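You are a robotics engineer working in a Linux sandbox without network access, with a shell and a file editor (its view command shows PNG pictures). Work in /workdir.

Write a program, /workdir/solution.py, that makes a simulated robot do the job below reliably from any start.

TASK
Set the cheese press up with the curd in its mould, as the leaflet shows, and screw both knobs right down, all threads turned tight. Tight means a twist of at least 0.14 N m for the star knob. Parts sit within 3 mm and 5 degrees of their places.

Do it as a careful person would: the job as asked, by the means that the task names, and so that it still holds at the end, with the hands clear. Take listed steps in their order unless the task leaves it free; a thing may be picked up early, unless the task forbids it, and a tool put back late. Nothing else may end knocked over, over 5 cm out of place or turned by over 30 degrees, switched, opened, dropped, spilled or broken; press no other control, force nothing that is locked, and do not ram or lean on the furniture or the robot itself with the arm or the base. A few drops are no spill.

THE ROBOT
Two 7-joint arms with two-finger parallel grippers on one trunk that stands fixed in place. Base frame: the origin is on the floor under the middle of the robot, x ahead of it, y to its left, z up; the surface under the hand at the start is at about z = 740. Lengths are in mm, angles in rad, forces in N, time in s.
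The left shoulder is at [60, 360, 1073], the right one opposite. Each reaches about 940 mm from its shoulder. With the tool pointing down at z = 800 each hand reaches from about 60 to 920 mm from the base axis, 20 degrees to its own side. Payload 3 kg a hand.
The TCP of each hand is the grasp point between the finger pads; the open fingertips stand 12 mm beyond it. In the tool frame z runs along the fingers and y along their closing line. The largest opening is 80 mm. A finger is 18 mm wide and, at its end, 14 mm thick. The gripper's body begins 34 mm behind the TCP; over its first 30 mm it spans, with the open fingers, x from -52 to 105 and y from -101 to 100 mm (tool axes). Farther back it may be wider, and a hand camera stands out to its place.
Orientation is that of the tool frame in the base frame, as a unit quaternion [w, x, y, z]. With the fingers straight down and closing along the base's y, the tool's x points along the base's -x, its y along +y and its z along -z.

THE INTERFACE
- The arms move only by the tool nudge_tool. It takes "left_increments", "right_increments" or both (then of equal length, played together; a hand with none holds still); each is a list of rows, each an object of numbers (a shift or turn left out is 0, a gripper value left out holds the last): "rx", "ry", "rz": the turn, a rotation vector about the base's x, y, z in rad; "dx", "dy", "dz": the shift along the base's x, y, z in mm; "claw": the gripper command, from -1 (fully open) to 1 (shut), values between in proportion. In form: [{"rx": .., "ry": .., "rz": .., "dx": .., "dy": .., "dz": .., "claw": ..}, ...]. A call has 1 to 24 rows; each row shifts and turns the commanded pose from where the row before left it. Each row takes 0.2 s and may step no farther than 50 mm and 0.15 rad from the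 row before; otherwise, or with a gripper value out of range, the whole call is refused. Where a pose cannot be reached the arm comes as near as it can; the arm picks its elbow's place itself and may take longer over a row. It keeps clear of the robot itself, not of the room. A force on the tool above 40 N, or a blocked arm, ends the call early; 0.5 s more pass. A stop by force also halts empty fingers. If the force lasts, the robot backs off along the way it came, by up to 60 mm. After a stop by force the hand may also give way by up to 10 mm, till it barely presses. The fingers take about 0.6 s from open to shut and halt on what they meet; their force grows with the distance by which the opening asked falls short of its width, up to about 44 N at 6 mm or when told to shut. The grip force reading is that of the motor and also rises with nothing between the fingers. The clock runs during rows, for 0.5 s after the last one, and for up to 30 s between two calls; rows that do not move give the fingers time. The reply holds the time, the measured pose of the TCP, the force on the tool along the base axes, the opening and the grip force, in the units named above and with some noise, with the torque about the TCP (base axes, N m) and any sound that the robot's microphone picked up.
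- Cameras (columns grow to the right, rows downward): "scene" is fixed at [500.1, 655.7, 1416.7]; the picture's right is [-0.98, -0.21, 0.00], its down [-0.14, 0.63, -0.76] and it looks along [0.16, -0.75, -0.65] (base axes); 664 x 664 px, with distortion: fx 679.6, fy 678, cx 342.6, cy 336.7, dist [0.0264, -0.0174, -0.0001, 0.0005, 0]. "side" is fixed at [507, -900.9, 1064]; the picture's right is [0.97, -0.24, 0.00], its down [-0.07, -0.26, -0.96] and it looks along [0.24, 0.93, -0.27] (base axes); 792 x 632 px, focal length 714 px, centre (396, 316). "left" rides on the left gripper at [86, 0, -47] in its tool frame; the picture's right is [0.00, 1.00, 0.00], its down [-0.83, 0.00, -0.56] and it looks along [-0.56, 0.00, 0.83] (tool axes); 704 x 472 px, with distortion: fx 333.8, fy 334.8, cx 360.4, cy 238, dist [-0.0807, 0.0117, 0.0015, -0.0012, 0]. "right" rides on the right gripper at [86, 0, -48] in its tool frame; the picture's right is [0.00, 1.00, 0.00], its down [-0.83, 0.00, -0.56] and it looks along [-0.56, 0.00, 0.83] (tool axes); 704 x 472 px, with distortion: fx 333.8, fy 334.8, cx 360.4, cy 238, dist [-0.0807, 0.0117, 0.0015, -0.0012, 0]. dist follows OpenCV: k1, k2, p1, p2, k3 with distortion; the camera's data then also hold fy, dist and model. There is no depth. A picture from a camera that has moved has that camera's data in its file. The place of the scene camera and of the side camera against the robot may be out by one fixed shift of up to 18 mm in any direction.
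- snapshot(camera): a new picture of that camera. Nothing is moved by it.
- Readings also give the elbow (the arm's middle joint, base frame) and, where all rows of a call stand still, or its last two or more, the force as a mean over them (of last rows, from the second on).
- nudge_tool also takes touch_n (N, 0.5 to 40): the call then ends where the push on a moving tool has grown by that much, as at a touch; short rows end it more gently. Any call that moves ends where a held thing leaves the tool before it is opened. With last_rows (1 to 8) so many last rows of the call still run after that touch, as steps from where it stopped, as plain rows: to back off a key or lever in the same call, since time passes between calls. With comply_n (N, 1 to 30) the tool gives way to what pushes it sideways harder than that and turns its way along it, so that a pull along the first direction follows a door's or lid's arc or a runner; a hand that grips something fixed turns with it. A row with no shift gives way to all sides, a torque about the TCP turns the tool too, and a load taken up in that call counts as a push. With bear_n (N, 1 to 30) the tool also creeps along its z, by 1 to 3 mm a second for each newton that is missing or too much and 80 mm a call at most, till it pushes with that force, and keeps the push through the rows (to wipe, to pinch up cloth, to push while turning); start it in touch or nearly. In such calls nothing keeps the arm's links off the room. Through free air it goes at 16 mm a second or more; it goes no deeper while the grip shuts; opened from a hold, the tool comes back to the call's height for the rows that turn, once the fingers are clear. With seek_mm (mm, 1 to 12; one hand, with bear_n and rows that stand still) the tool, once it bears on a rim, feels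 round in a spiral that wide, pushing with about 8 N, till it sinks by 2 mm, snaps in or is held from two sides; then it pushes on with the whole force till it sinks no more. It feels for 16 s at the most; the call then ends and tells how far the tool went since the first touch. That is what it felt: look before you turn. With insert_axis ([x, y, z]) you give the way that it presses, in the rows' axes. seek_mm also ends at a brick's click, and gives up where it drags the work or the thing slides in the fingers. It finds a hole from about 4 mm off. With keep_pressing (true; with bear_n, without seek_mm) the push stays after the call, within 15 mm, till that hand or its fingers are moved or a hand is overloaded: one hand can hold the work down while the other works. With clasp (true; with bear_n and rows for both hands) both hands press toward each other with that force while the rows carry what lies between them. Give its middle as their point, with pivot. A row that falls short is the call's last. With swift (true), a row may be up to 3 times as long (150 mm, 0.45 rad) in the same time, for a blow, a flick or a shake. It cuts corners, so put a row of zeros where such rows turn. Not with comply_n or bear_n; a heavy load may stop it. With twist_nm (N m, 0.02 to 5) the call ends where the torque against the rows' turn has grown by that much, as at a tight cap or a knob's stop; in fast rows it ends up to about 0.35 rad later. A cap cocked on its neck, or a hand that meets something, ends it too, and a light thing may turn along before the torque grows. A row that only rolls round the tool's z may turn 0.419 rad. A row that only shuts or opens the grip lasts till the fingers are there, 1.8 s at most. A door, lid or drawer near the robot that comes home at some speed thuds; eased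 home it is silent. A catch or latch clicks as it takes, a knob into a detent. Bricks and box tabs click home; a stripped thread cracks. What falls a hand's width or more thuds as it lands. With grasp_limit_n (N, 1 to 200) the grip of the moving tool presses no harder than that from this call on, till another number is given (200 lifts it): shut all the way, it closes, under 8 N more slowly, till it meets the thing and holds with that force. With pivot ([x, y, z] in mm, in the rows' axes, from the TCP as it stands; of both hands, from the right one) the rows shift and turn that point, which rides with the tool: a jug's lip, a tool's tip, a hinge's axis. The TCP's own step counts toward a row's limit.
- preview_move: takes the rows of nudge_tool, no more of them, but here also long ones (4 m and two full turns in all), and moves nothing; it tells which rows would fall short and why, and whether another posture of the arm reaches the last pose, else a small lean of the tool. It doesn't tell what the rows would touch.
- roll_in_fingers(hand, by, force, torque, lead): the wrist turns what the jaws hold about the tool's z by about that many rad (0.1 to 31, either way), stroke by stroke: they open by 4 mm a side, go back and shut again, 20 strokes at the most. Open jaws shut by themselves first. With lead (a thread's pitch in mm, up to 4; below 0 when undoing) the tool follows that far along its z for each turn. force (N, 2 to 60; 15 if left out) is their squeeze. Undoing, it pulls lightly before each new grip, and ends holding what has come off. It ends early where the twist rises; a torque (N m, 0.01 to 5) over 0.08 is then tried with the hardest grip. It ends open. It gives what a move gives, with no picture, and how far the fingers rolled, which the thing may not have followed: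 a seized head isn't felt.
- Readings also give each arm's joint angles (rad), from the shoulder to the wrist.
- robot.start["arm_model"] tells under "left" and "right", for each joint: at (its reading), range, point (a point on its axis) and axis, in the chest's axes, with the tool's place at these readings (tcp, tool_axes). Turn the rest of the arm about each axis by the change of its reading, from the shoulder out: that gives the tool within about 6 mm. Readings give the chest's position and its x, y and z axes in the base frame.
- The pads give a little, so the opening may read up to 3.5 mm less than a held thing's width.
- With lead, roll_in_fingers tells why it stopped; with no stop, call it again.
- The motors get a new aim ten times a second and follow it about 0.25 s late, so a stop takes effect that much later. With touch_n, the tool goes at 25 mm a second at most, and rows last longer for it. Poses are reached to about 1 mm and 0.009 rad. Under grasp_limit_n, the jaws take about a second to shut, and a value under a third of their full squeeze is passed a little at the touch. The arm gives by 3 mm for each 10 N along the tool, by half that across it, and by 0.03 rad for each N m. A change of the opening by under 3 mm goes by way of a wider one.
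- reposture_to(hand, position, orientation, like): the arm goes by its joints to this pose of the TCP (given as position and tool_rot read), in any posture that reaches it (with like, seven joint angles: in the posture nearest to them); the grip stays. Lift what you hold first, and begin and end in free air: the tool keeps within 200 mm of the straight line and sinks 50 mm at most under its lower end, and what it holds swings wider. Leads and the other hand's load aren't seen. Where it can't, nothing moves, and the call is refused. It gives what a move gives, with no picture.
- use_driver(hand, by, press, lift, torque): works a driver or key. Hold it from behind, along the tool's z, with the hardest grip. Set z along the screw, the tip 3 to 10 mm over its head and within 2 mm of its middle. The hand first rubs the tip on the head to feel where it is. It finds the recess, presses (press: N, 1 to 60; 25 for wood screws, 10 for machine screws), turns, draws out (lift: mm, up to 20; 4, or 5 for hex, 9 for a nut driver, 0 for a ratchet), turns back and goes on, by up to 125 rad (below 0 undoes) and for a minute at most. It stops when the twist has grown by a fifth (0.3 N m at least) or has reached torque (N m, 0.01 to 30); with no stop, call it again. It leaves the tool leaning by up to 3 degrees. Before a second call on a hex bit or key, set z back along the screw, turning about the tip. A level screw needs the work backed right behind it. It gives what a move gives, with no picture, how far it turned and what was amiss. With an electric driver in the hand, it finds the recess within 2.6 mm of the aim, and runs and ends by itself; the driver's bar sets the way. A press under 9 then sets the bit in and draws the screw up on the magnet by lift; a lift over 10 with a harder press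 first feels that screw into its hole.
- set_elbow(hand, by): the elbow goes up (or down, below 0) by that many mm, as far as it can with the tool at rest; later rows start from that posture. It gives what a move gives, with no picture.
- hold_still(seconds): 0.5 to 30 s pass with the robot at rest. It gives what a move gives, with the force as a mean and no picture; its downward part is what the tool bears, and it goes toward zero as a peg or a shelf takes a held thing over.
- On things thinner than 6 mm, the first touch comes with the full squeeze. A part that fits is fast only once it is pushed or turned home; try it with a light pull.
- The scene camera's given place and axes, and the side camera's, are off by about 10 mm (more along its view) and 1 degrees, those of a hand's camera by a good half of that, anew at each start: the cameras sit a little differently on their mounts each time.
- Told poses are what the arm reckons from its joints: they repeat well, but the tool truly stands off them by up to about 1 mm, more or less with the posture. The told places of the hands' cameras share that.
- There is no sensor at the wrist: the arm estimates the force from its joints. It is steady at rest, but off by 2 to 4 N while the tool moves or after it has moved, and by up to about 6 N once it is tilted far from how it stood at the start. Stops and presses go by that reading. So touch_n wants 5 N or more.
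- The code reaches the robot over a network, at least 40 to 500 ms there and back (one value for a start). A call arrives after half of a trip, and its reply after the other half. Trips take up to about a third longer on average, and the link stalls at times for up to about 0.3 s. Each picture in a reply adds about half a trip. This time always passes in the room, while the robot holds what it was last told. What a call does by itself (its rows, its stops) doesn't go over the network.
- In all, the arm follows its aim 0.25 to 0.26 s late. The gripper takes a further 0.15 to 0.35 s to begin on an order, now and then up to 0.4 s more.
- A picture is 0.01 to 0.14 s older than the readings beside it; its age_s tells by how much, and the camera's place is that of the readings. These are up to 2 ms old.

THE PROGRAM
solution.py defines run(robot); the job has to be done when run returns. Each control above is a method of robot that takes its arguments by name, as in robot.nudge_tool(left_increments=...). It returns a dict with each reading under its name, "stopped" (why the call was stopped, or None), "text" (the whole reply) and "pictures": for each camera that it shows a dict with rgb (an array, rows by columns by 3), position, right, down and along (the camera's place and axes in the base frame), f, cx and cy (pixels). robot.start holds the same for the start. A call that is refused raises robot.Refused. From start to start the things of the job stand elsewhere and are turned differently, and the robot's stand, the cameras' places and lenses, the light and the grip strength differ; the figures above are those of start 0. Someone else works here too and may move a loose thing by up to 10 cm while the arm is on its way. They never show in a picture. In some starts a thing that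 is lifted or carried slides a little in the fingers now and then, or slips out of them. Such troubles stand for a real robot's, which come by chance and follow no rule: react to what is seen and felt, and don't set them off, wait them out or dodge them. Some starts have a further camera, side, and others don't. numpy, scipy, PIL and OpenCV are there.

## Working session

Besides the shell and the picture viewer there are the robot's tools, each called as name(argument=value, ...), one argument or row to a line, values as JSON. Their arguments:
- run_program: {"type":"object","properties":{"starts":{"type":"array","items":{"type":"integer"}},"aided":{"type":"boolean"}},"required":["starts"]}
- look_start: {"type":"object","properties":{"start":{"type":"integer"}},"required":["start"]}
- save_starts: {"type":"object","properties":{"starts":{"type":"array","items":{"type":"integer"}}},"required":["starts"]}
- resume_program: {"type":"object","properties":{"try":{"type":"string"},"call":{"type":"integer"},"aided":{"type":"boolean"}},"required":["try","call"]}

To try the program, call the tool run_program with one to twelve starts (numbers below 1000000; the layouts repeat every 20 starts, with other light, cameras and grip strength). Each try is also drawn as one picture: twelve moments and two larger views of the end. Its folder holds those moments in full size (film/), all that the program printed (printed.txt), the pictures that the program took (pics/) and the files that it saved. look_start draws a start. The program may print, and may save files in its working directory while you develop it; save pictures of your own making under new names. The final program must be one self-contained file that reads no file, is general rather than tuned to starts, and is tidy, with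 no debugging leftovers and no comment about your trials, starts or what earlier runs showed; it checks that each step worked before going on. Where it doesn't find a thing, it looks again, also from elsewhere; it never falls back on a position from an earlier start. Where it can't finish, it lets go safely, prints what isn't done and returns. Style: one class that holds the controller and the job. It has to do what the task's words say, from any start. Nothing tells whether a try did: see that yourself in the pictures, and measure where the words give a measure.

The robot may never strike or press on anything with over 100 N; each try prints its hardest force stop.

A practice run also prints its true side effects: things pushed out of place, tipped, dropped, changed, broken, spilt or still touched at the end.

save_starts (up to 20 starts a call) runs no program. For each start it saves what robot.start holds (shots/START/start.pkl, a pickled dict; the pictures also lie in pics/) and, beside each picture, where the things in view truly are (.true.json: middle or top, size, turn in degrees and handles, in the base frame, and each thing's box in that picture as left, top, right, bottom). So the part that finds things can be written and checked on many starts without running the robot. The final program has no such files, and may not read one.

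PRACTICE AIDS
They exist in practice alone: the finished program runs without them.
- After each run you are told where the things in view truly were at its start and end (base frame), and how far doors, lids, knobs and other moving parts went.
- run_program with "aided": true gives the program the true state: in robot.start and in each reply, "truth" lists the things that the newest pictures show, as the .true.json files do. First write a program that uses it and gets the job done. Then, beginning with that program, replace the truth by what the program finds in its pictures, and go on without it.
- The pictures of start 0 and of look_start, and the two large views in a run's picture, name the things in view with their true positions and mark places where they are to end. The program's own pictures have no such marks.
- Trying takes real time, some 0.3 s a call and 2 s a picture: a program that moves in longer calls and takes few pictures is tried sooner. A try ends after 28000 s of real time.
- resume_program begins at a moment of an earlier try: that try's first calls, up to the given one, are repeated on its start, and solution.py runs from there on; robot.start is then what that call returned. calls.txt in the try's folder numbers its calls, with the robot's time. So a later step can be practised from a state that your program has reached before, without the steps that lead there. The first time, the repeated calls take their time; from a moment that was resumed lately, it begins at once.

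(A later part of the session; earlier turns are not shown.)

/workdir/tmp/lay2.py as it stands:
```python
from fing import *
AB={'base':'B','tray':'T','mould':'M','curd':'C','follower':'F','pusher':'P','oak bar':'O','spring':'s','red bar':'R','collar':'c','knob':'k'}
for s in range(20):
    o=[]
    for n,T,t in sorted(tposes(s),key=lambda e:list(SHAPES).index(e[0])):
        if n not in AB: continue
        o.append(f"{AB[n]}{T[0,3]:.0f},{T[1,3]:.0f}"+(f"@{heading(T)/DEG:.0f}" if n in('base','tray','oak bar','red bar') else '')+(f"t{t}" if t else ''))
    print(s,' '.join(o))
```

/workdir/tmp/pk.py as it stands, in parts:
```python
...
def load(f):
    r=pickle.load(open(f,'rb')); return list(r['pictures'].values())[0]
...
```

```bash
cd /workdir && python3 tmp/lay2.py; cat tmp/base.py tmp/ebase.py tmp/e3.py tmp/det1.py tmp/fing.py; ls runs
```

```text
0 B603,-19@90 T810,290@-92 M858,148 C676,321 F568,177 P797,57 O922,-325@-175t3 s836,-440 s565,-230 R785,-315@-90 c672,-203 c718,-263 k570,-176 k611,-274t7
1 B783,14@-179 T779,326@-45 M815,181 C571,251 F578,-47 P689,-111 O850,-315@-90 s645,-22 s716,-344 R785,-315@-90 c928,-303 c669,-398 k594,-146 k576,-319
2 B761,24@0 T866,328@172 M801,182 C683,342 F673,183 P624,-162 O947,-380@-115 s816,-110 s605,-81 R785,-315@-90 c605,-40 c777,-140 k565,-256 k650,-396
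3 B771,-96@-89 T887,257@102t5 M766,143 C568,303 F587,16 P604,160t17 O919,-434@-147t3 s557,-328 s553,-110 R785,-367@-90 c564,-281 c696,-521 k601,-215 k635,-386
4 B651,-69@-10 T894,308@148t7 M837,171 C678,348 F639,72 P877,-45 O738,-497@-102t3 s844,-402 s668,-226 R566,-393@-77 c846,-251 c592,-193 k570,-255 k781,-349
5 B695,-115@36 T812,226@0 M843,92 C660,234 F694,87 P598,151 O851,-410@-90 s678,-485 s797,-561 R786,-411@-90 c746,-553 c560,-515 k734,-273 k578,-406
6 B765,-90@-90 T836,262@6 M866,96t12 C682,297 F623,-5 P878,-136 O917,-402@-24t4 s832,-497 s593,-346 R747,-447@-87 c591,-266 c648,-579 k650,-266 k622,-494
7 B795,54@-82 T838,393@-103 M748,233 C675,427 F578,403 P584,163 O792,-160@3 s603,78 s673,-378 R763,-310@-90 c826,-347 c681,-261 k574,-161 k563,-363
8 B718,5@92 T589,233@-110t4 M720,178 C675,377 F817,206 P603,390 O890,-316@129t5 s865,-92 s552,-280 R773,-262@-93 c651,-252 c693,-419 k572,-204 k626,-319
9 B696,-60@-74 T890,318@-167t7 M797,188 C675,327 F572,134 P792,103t15 O831,-206@90 s882,-181 s751,-324 R785,-315@-90 c819,-472 c565,-292 k634,-302 k605,-375t6
10 B778,21@89 T891,367@-159t7 M855,222 C578,306 F588,87 P584,166 O592,-207@98t8 s690,-172 s778,-173 R675,-428@-24 c710,-249 c612,-66 k660,-225 k793,-278
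11 B785,-83@97 T895,284@74t5 M843,117 C675,277 F608,156t11 P618,-177 O670,-526@-3 s859,-227 s672,-232 R785,-365@-90 c820,-492 c926,-346 k566,-289 k643,-374
12 B753,-43@3 T866,278@-126 M751,144 C687,319 F569,329 P579,-118 O911,-354@-161t4 s563,52 s549,-190 R785,-315@-90 c703,-475 c801,-455 k679,-207 k673,-263
13 B755,1@-177 T819,416@-93 M766,243 C686,449 F607,358t9 P632,159 O912,-204@-4t3 s796,-355 s809,101 R576,24@113 c570,-182 c665,-224 k720,-287 k582,-311
14 B767,158@-93 T824,509@87 M809,339 C649,522 F584,234 P615,142 O887,-175@81t11 s819,-118 s656,-29 R563,8@-74 c877,59 c665,-274 k622,-130 k794,-190
15 B686,75@7 T811,386@-92 M839,233 C677,417 F598,226t9 P599,464 O688,-420@21 s783,-112 s873,33 R845,-222@-174 c585,-117 c819,-107 k695,-74 k610,-240t7
16 B782,-47@-82 T808,263@80 M773,137 C675,312 F606,96t10 P680,207 O847,-315@-92 s673,56 s620,-10 R782,-313@-92 c635,-61 c614,-161 k627,-253 k606,-408t8
17 B765,-40@-88 T719,197@119 M874,136t11 C575,270 F596,60 P877,32 O905,-349@147t4 s557,-381 s581,-425 R785,-315@-90 c788,-181 c625,-191t25 k561,-272 k665,-310
18 B680,-106@167 T835,230@87 M734,45 C680,222 F601,100 P629,-256 O889,-510@-111t8 s787,-518 s884,-205 R669,-574@-178 c671,-421 c648,-469 k568,-256 k565,-352
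19 B759,12@64 T903,300@91t5 M701,202 C675,377 F598,282t9 P590,63 O893,-350@91t14 s611,-101 s737,-423 R785,-265@-90 c675,-247 c604,-377 k570,-152 k570,-285
import numpy as np, cv2, pickle, math
from scipy.spatial.transform import Rotation as Rot
def q2R(q): return Rot.from_quat([q[1],q[2],q[3],q[0]]).as_matrix()
def R2q(R):
    q=Rot.from_matrix(R).as_quat(); return [float(q[3]),float(q[0]),float(q[1]),float(q[2])]
DOWN=np.array([[-1.,0,0],[0,1,0],[0,0,-1]])
def rz(a): return Rot.from_rotvec([0,0,a]).as_matrix()
def ry(a): return Rot.from_rotvec([0,a,0]).as_matrix()
def rx(a): return Rot.from_rotvec([a,0,0]).as_matrix()
class X:
    def __init__(s,robot):
        s.r=robot; s.last=robot.start; s.n=0
        s.cmd={h:(np.array(s.last[h+'_position'],float),q2R(s.last[h+'_tool_rot'])) for h in('left','right')}
    def pose(s,h): return np.array(s.last[h+'_position'],float),q2R(s.last[h+'_tool_rot'])
    def go(s,h,p,R=None,step=40,claw=None,**kw):
        p0,R0=s.pose(h)
        if R is None: R=R0
        d=np.array(p,float)-p0; w=Rot.from_matrix(R@R0.T).as_rotvec()
        n=max(1,int(np.ceil(np.linalg.norm(d)/step)),int(np.ceil(np.linalg.norm(w)/0.14)))
        row=dict(dx=d[0]/n,dy=d[1]/n,dz=d[2]/n,rx=w[0]/n,ry=w[1]/n,rz=w[2]/n)
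        row={k:float(v) for k,v in row.items()}
        if claw is not None: row['claw']=claw
        while n>0:
            k=min(n,24); n-=k
            s.last=s.r.nudge_tool(**{h+'_increments':[row]*k},**kw)
            if s.last['stopped']: print('STOP',s.last['stopped']); break
        return s.last
    def snap(s,cam,name):
        r=s.r.snapshot(camera=cam); 
        pic=r['pictures'][cam]
        pickle.dump(r,open(name+'.pkl','wb'))
        cv2.imwrite(name+'.png',pic['rgb'][:,:,::-1]); return r
CAMP=np.array([86.,0,-47.5]); CAMA=math.atan2(0.5624,0.8269)
CAMR=np.array([[0,1,0],[-0.8269,0,-0.5624],[-0.5624,0,0.8269]]).T
def look(target,dist,az,tilt):
    """tool pose: camera looks at target; tool yaw az, tilt (0: tool down, 0.6: camera straight down)"""
    R=rz(az)@ry(tilt)@DOWN
    c=np.array(target,float)-dist*(R@CAMR[:,2])
    return c-R@CAMP,R
def snap(s,cam,name):
    s.last=s.r.hold_still(seconds=0.5)
    r=s.r.snapshot(camera=cam); r['read']={k:v for k,v in s.last.items() if k!='pictures'}
    pickle.dump(r,open(name+'.pkl','wb')); return r
X.snap=snap
np.set_printoptions(suppress=True,precision=2,linewidth=200)
def show(r,h,tag=''):
    print(tag,'t',r['time'],'p',r[h+'_position'],'F',r[h+'_contact_force'],'T',r[h+'_ft_torque'],'w',r[h+'_grip_width'],'g',r[h+'_grip_force'],'q7',r[h+'_joint angles'][6],'|',r['stopped'], '|', [l for l in r['text'].split('\n') if not l.startswith(('left','right','chest','time'))])
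def claw(w): return float(np.clip(1-w/40.,-1,1))
def grip(x,h,c,n=1,**kw):
    x.last=x.r.nudge_tool(**{h+'_increments':[dict(claw=c)]*n},**kw); return x.last
def RR(yaw,tilt=0): return rz(math.radians(yaw))@ry(-math.radians(tilt))@DOWN
def up(x,h,z):
    p,R=x.pose(h); x.go(h,[p[0],p[1],z],R)
def turnto(x,h,p,yaw,tilt=0):
    p0,R0=x.pose(h); y0=math.degrees(math.atan2(R0[1,1],R0[0,1]))-90
    y0=x.yaw.get(h,0); n=int(abs(yaw-y0)//120)+1
    for k in range(1,n+1): x.go(h,p0+(np.array(p,float)-p0)*k/n,RR(y0+(yaw-y0)*k/n,tilt))
    x.yaw[h]=yaw
def pick(x,h,p,yaw,w,tilt=0,lim=200,zs=1030):
    up(x,h,zs); grip(x,h,claw(w)); turnto(x,h,[p[0],p[1],zs],yaw,tilt); x.go(h,[p[0],p[1],p[2]+30],RR(yaw,tilt)); x.go(h,p,RR(yaw,tilt),step=10); show(x.last,h,'at')
    grip(x,h,1,grasp_limit_n=lim); show(x.last,h,'shut'); up(x,h,zs); show(x.last,h,'lifted')
def place(x,h,p,yaw,w,tilt=0,zs=1030,zpre=None,touch=6):
    turnto(x,h,[p[0],p[1],zs],yaw,tilt); x.go(h,[p[0],p[1],zpre or p[2]+20],RR(yaw,tilt)); x.go(h,[p[0],p[1],zpre or p[2]+20],RR(yaw,tilt)); show(x.last,h,'pre')
    x.go(h,p,RR(yaw,tilt),step=5,touch_n=touch); show(x.last,h,'down')
    grip(x,h,claw(w),2); show(x.last,h,'open'); up(x,h,zs)
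def run(robot):
    x=X(robot)
    def view(h,c,yaw,tilt,name):
        R=rz(yaw)@ry(tilt)@DOWN; p=np.array(c,float)-R@CAMP
        r=x.go(h,p,R); e=np.linalg.norm(p-r[h+'_position'])
        if e>3: print(name,'short',e)
        x.snap(h,name)
    x.go('right',[520,-450,1040])
    for h,s in (('left',1),('right',-1)):
        view(h,(590,10*s,1090),0.35*s,0.3,h+'0')
        view(h,(600,230*s,1090),-0.6*s,0.3,h+'1')
        view(h,(730,300*s,1040),0,0.12,h+'2')
        view(h,(600,460*s,1090),0,0.3,h+'3')
        if s==1: x.go(h,[520,470*s,1040],DOWN)
from fing import *
import time,sys
def survey(s):
    d=f'runs/004_start{s}' if s<4 else f'runs/007_start{s}'
    V=[loadv(f'{d}/{h}{k}.pkl') for h in('left','right') for k in range(4)]
    for h in('left','right'):
        W=[v for v in V if v.hand==h]
        M=mount_from_pads(W)
        for v in W: v.camera=v.tool@M
        c=table_colour(W)
        for v in W: v.table=c
    return V
STARTS=[0,1,2,3,24,25,26,27,28,29,30,31]
if __name__=='__main__':
  for s in [int(a) for a in sys.argv[1:]] or STARTS:
    t0=time.time(); V=survey(s); P={}; TP=tposes(s); out=[]
    for kind in RESTS:
        G=[]
        for way in RESTS[kind]:
            for g in ((0,) if kind in('base','leaflet') or 'board' in kind else (0,BOARD)):
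                h=4*round((g+way.level)/4)
                if h not in P: P[h]=plan_view(V,TABLE+h,AREA)
                G+=guesses(kind,way,P[h],TABLE+g,AREA,4)
        G.sort(key=lambda e:-e[0]); T=[T for n,T,t in TP if n==kind]
        d=lambda g,t: np.linalg.norm(g[1][:2,3]-t[:2,3])
        good=[max([g[0] for g in G if d(g,t)<9] or [0]) for t in T]; bad=max([g[0] for g in G if all(d(g,t)>15 for t in T)] or [0])
        out.append(f"{kind[:4]} {'/'.join('%.0f'%(100*g) for g in good)}:{100*bad:.0f}"+(f" {G[0][1][:2,3].round()} {heading(G[0][1]):.2f}" if kind=='leaflet' else ''))
    print(s,'%.0fs'%(time.time()-t0),' '.join(out))
from dev import *
from scipy.spatial import cKDTree
NAME={'cheese press base':'base','whey tray':'tray','cheese mould':'mould','fresh curd':'curd','cheese follower':'follower','pusher block':'pusher','oak pressure bar':'oak bar','press spring':'spring','red cross bar':'red bar','brass collar':'collar','star knob':'knob','cheese mould board':'square board','press spring board':'peg board'}
def tposes(s):
    return [(NAME[t['name']],shift(*t['centre'])@turn(Z*(t['yaw']+30*('knob' in t['name']))*DEG)@shift(0,11 if 'tray' in t['name'] else 0,-t['size'][2]/2),t['tilt']) for t in truth(s) if t['name'] in NAME]
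if __name__=='__main__':
  M0,E0,P0=pickle.load(open('tmp/dims.pkl','rb'))
  ims=[]
  for f in ['runs/004_start0/left3.pkl','runs/004_start0/left4.pkl']:
    v=loadv(f); print(v.opening); w=v.opening/2; a=8.75
    ed=[]
    for s in(1,-1):
        for A,B in [((a,9.6,-7),(a,9.6,8)),((a,8.6,-7),(-a,8.6,-7)),((-a,.3,-7),(-a,8,-7)),((a-1,.5,11),(a-1,9,11)),((-a,0,-7),(-a,0,0)),((a,0,-7),(a,9,-7))]:
            ed.append(line((A[0],s*(w+A[1]),A[2]),(B[0],s*(w+B[1]),B[2]),1))
    sh=model(ed); C=inverse(nudged(CAMERA_MOUNT,np.r_[1.475,-0.029,2.441,-.0033,-.003,-.0078]))
    for s in(1,-1):
        c=project(v,carry(C,[0,s*(w+6),0])); ims.append(overlay(v,[(sh,C,[])],600,box=(c[0],c[1],130),gamma=.6))
  grid(ims,'tmp/m1.png',2)
002_start0
003_start0
004_start0
004_start1
004_start2
004_start3
005_start0
006_start0
007_start24
007_start25
007_start26
007_start27
007_start28
007_start29
007_start30
007_start31
```

View /workdir/start0/pics/000_scene.png

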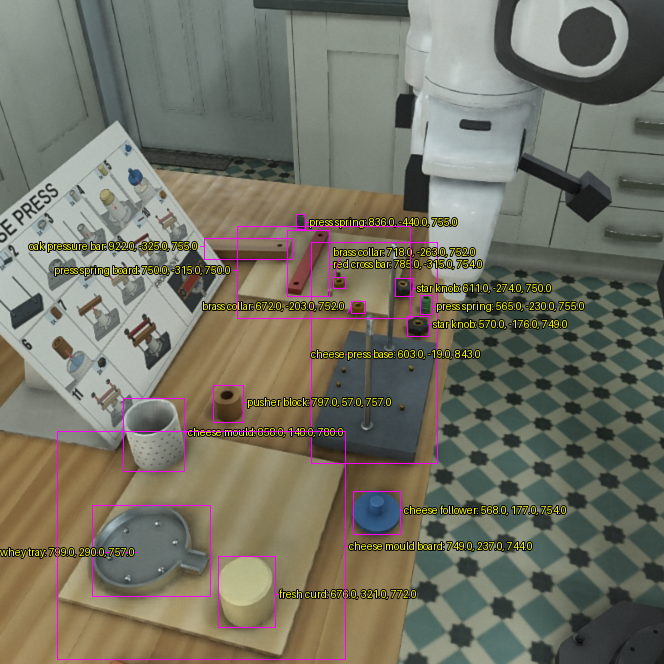

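```bash
cd /workdir && ls runs/006_start0 runs/006_start0/pics | head -40; df -h . | tail -1; du -sh runs; head -c 900 runs/006_start0/pics/*1_*.json | head -30; head -5 runs/006_start0/calls.txt; python3 -c "
import pickle
r=pickle.load(open('runs/006_start0/k1.pkl','rb'))
print({k:v for k,v in r['read'].items() if k!='text' and 'right' in k}); p=list(r['pictures'].values())[0]; print({k:v for k,v in p.items() if k!='rgb'})"; cat tmp/pk.py
```

```text
runs/006_start0:
calls.txt
film
film.png
k0.pkl
k1.pkl
k2.pkl
k3.pkl
k4.pkl
pics
printed.txt
s0.pkl
solution.py

runs/006_start0/pics:
000_left.json
000_left.png
000_right.json
000_right.png
000_scene.json
000_scene.png
000_side.json
000_side.png
052_right.json
052_right.png
056_right.json
056_right.png
060_right.json
060_right.png
064_right.json
064_right.png
068_right.json
068_right.png
079_scene.json
079_scene.png
/dev/vda        252G  1.9G   80G   3% /
322M	runs
1 1.4 s nudge_tool
2 2.4 s nudge_tool
3 3.5 s nudge_tool
4 4.5 s nudge_tool
5 5.6 s nudge_tool
{'right_position': [602.7, -98.6, 950.5], 'right_tool_rot': [-0.001, -0.001, 1.0, 0.0], 'right_contact_force': [-3.3, -0.7, -2.2], 'right_mean force': [-3.05, -0.49, -2.24], 'right_ft_torque': [0.07, -0.21, 0.18], 'right_grip_width': 33.2, 'right_grip_force': 43.7, 'right_joint angles': [0.229, 0.309, 0.232, 1.993, -0.091, 0.852, 0.508], 'right_elbow': [224.1, -302.7, 1349.8]}
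{'position': array([517.8, -98.7, 998.6]), 'right': array([-0.003 ,  1.    ,  0.0014]), 'down': array([0.8278, 0.0017, 0.561 ]), 'along': array([ 0.561 ,  0.0029, -0.8278]), 'f': 333.8, 'cx': 360.4, 'cy': 238.0, 'fy': 334.8, 'dist': array([-0.0807,  0.0117,  0.0015, -0.0012,  0.    ]), 'model': 'radial', 'age_s': 0.035}
import pickle,cv2,numpy as np,sys
def load(f):
    r=pickle.load(open(f,'rb')); return list(r['pictures'].values())[0]
def show(files,out,cols,scale=1.0,flip=True):
    ims=[load(f)['rgb'][:,:,::-1] for f in files]
    if flip: ims=[i[::-1,::-1] if i.shape[0]==472 else i for i in ims]
    grid(ims,out,cols,scale)
def grid(ims,out,cols,scale=1.0):
    h=max(i.shape[0] for i in ims); w=max(i.shape[1] for i in ims)
    rows=(len(ims)+cols-1)//cols
    M=np.zeros((rows*h,cols*w,3),np.uint8)
    for k,i in enumerate(ims):
        M[(k//cols)*h:(k//cols)*h+i.shape[0],(k%cols)*w:(k%cols)*w+i.shape[1]]=i
    if scale!=1: M=cv2.resize(M,None,fx=scale,fy=scale,interpolation=cv2.INTER_AREA if scale<1 else cv2.INTER_CUBIC)
    cv2.imwrite(out,M)
if __name__=='__main__':
    show(sys.argv[4:],sys.argv[1],int(sys.argv[2]),float(sys.argv[3]))head: cannot open 'runs/006_start0/pics/*1_*.json' for reading: No such file or directory
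```

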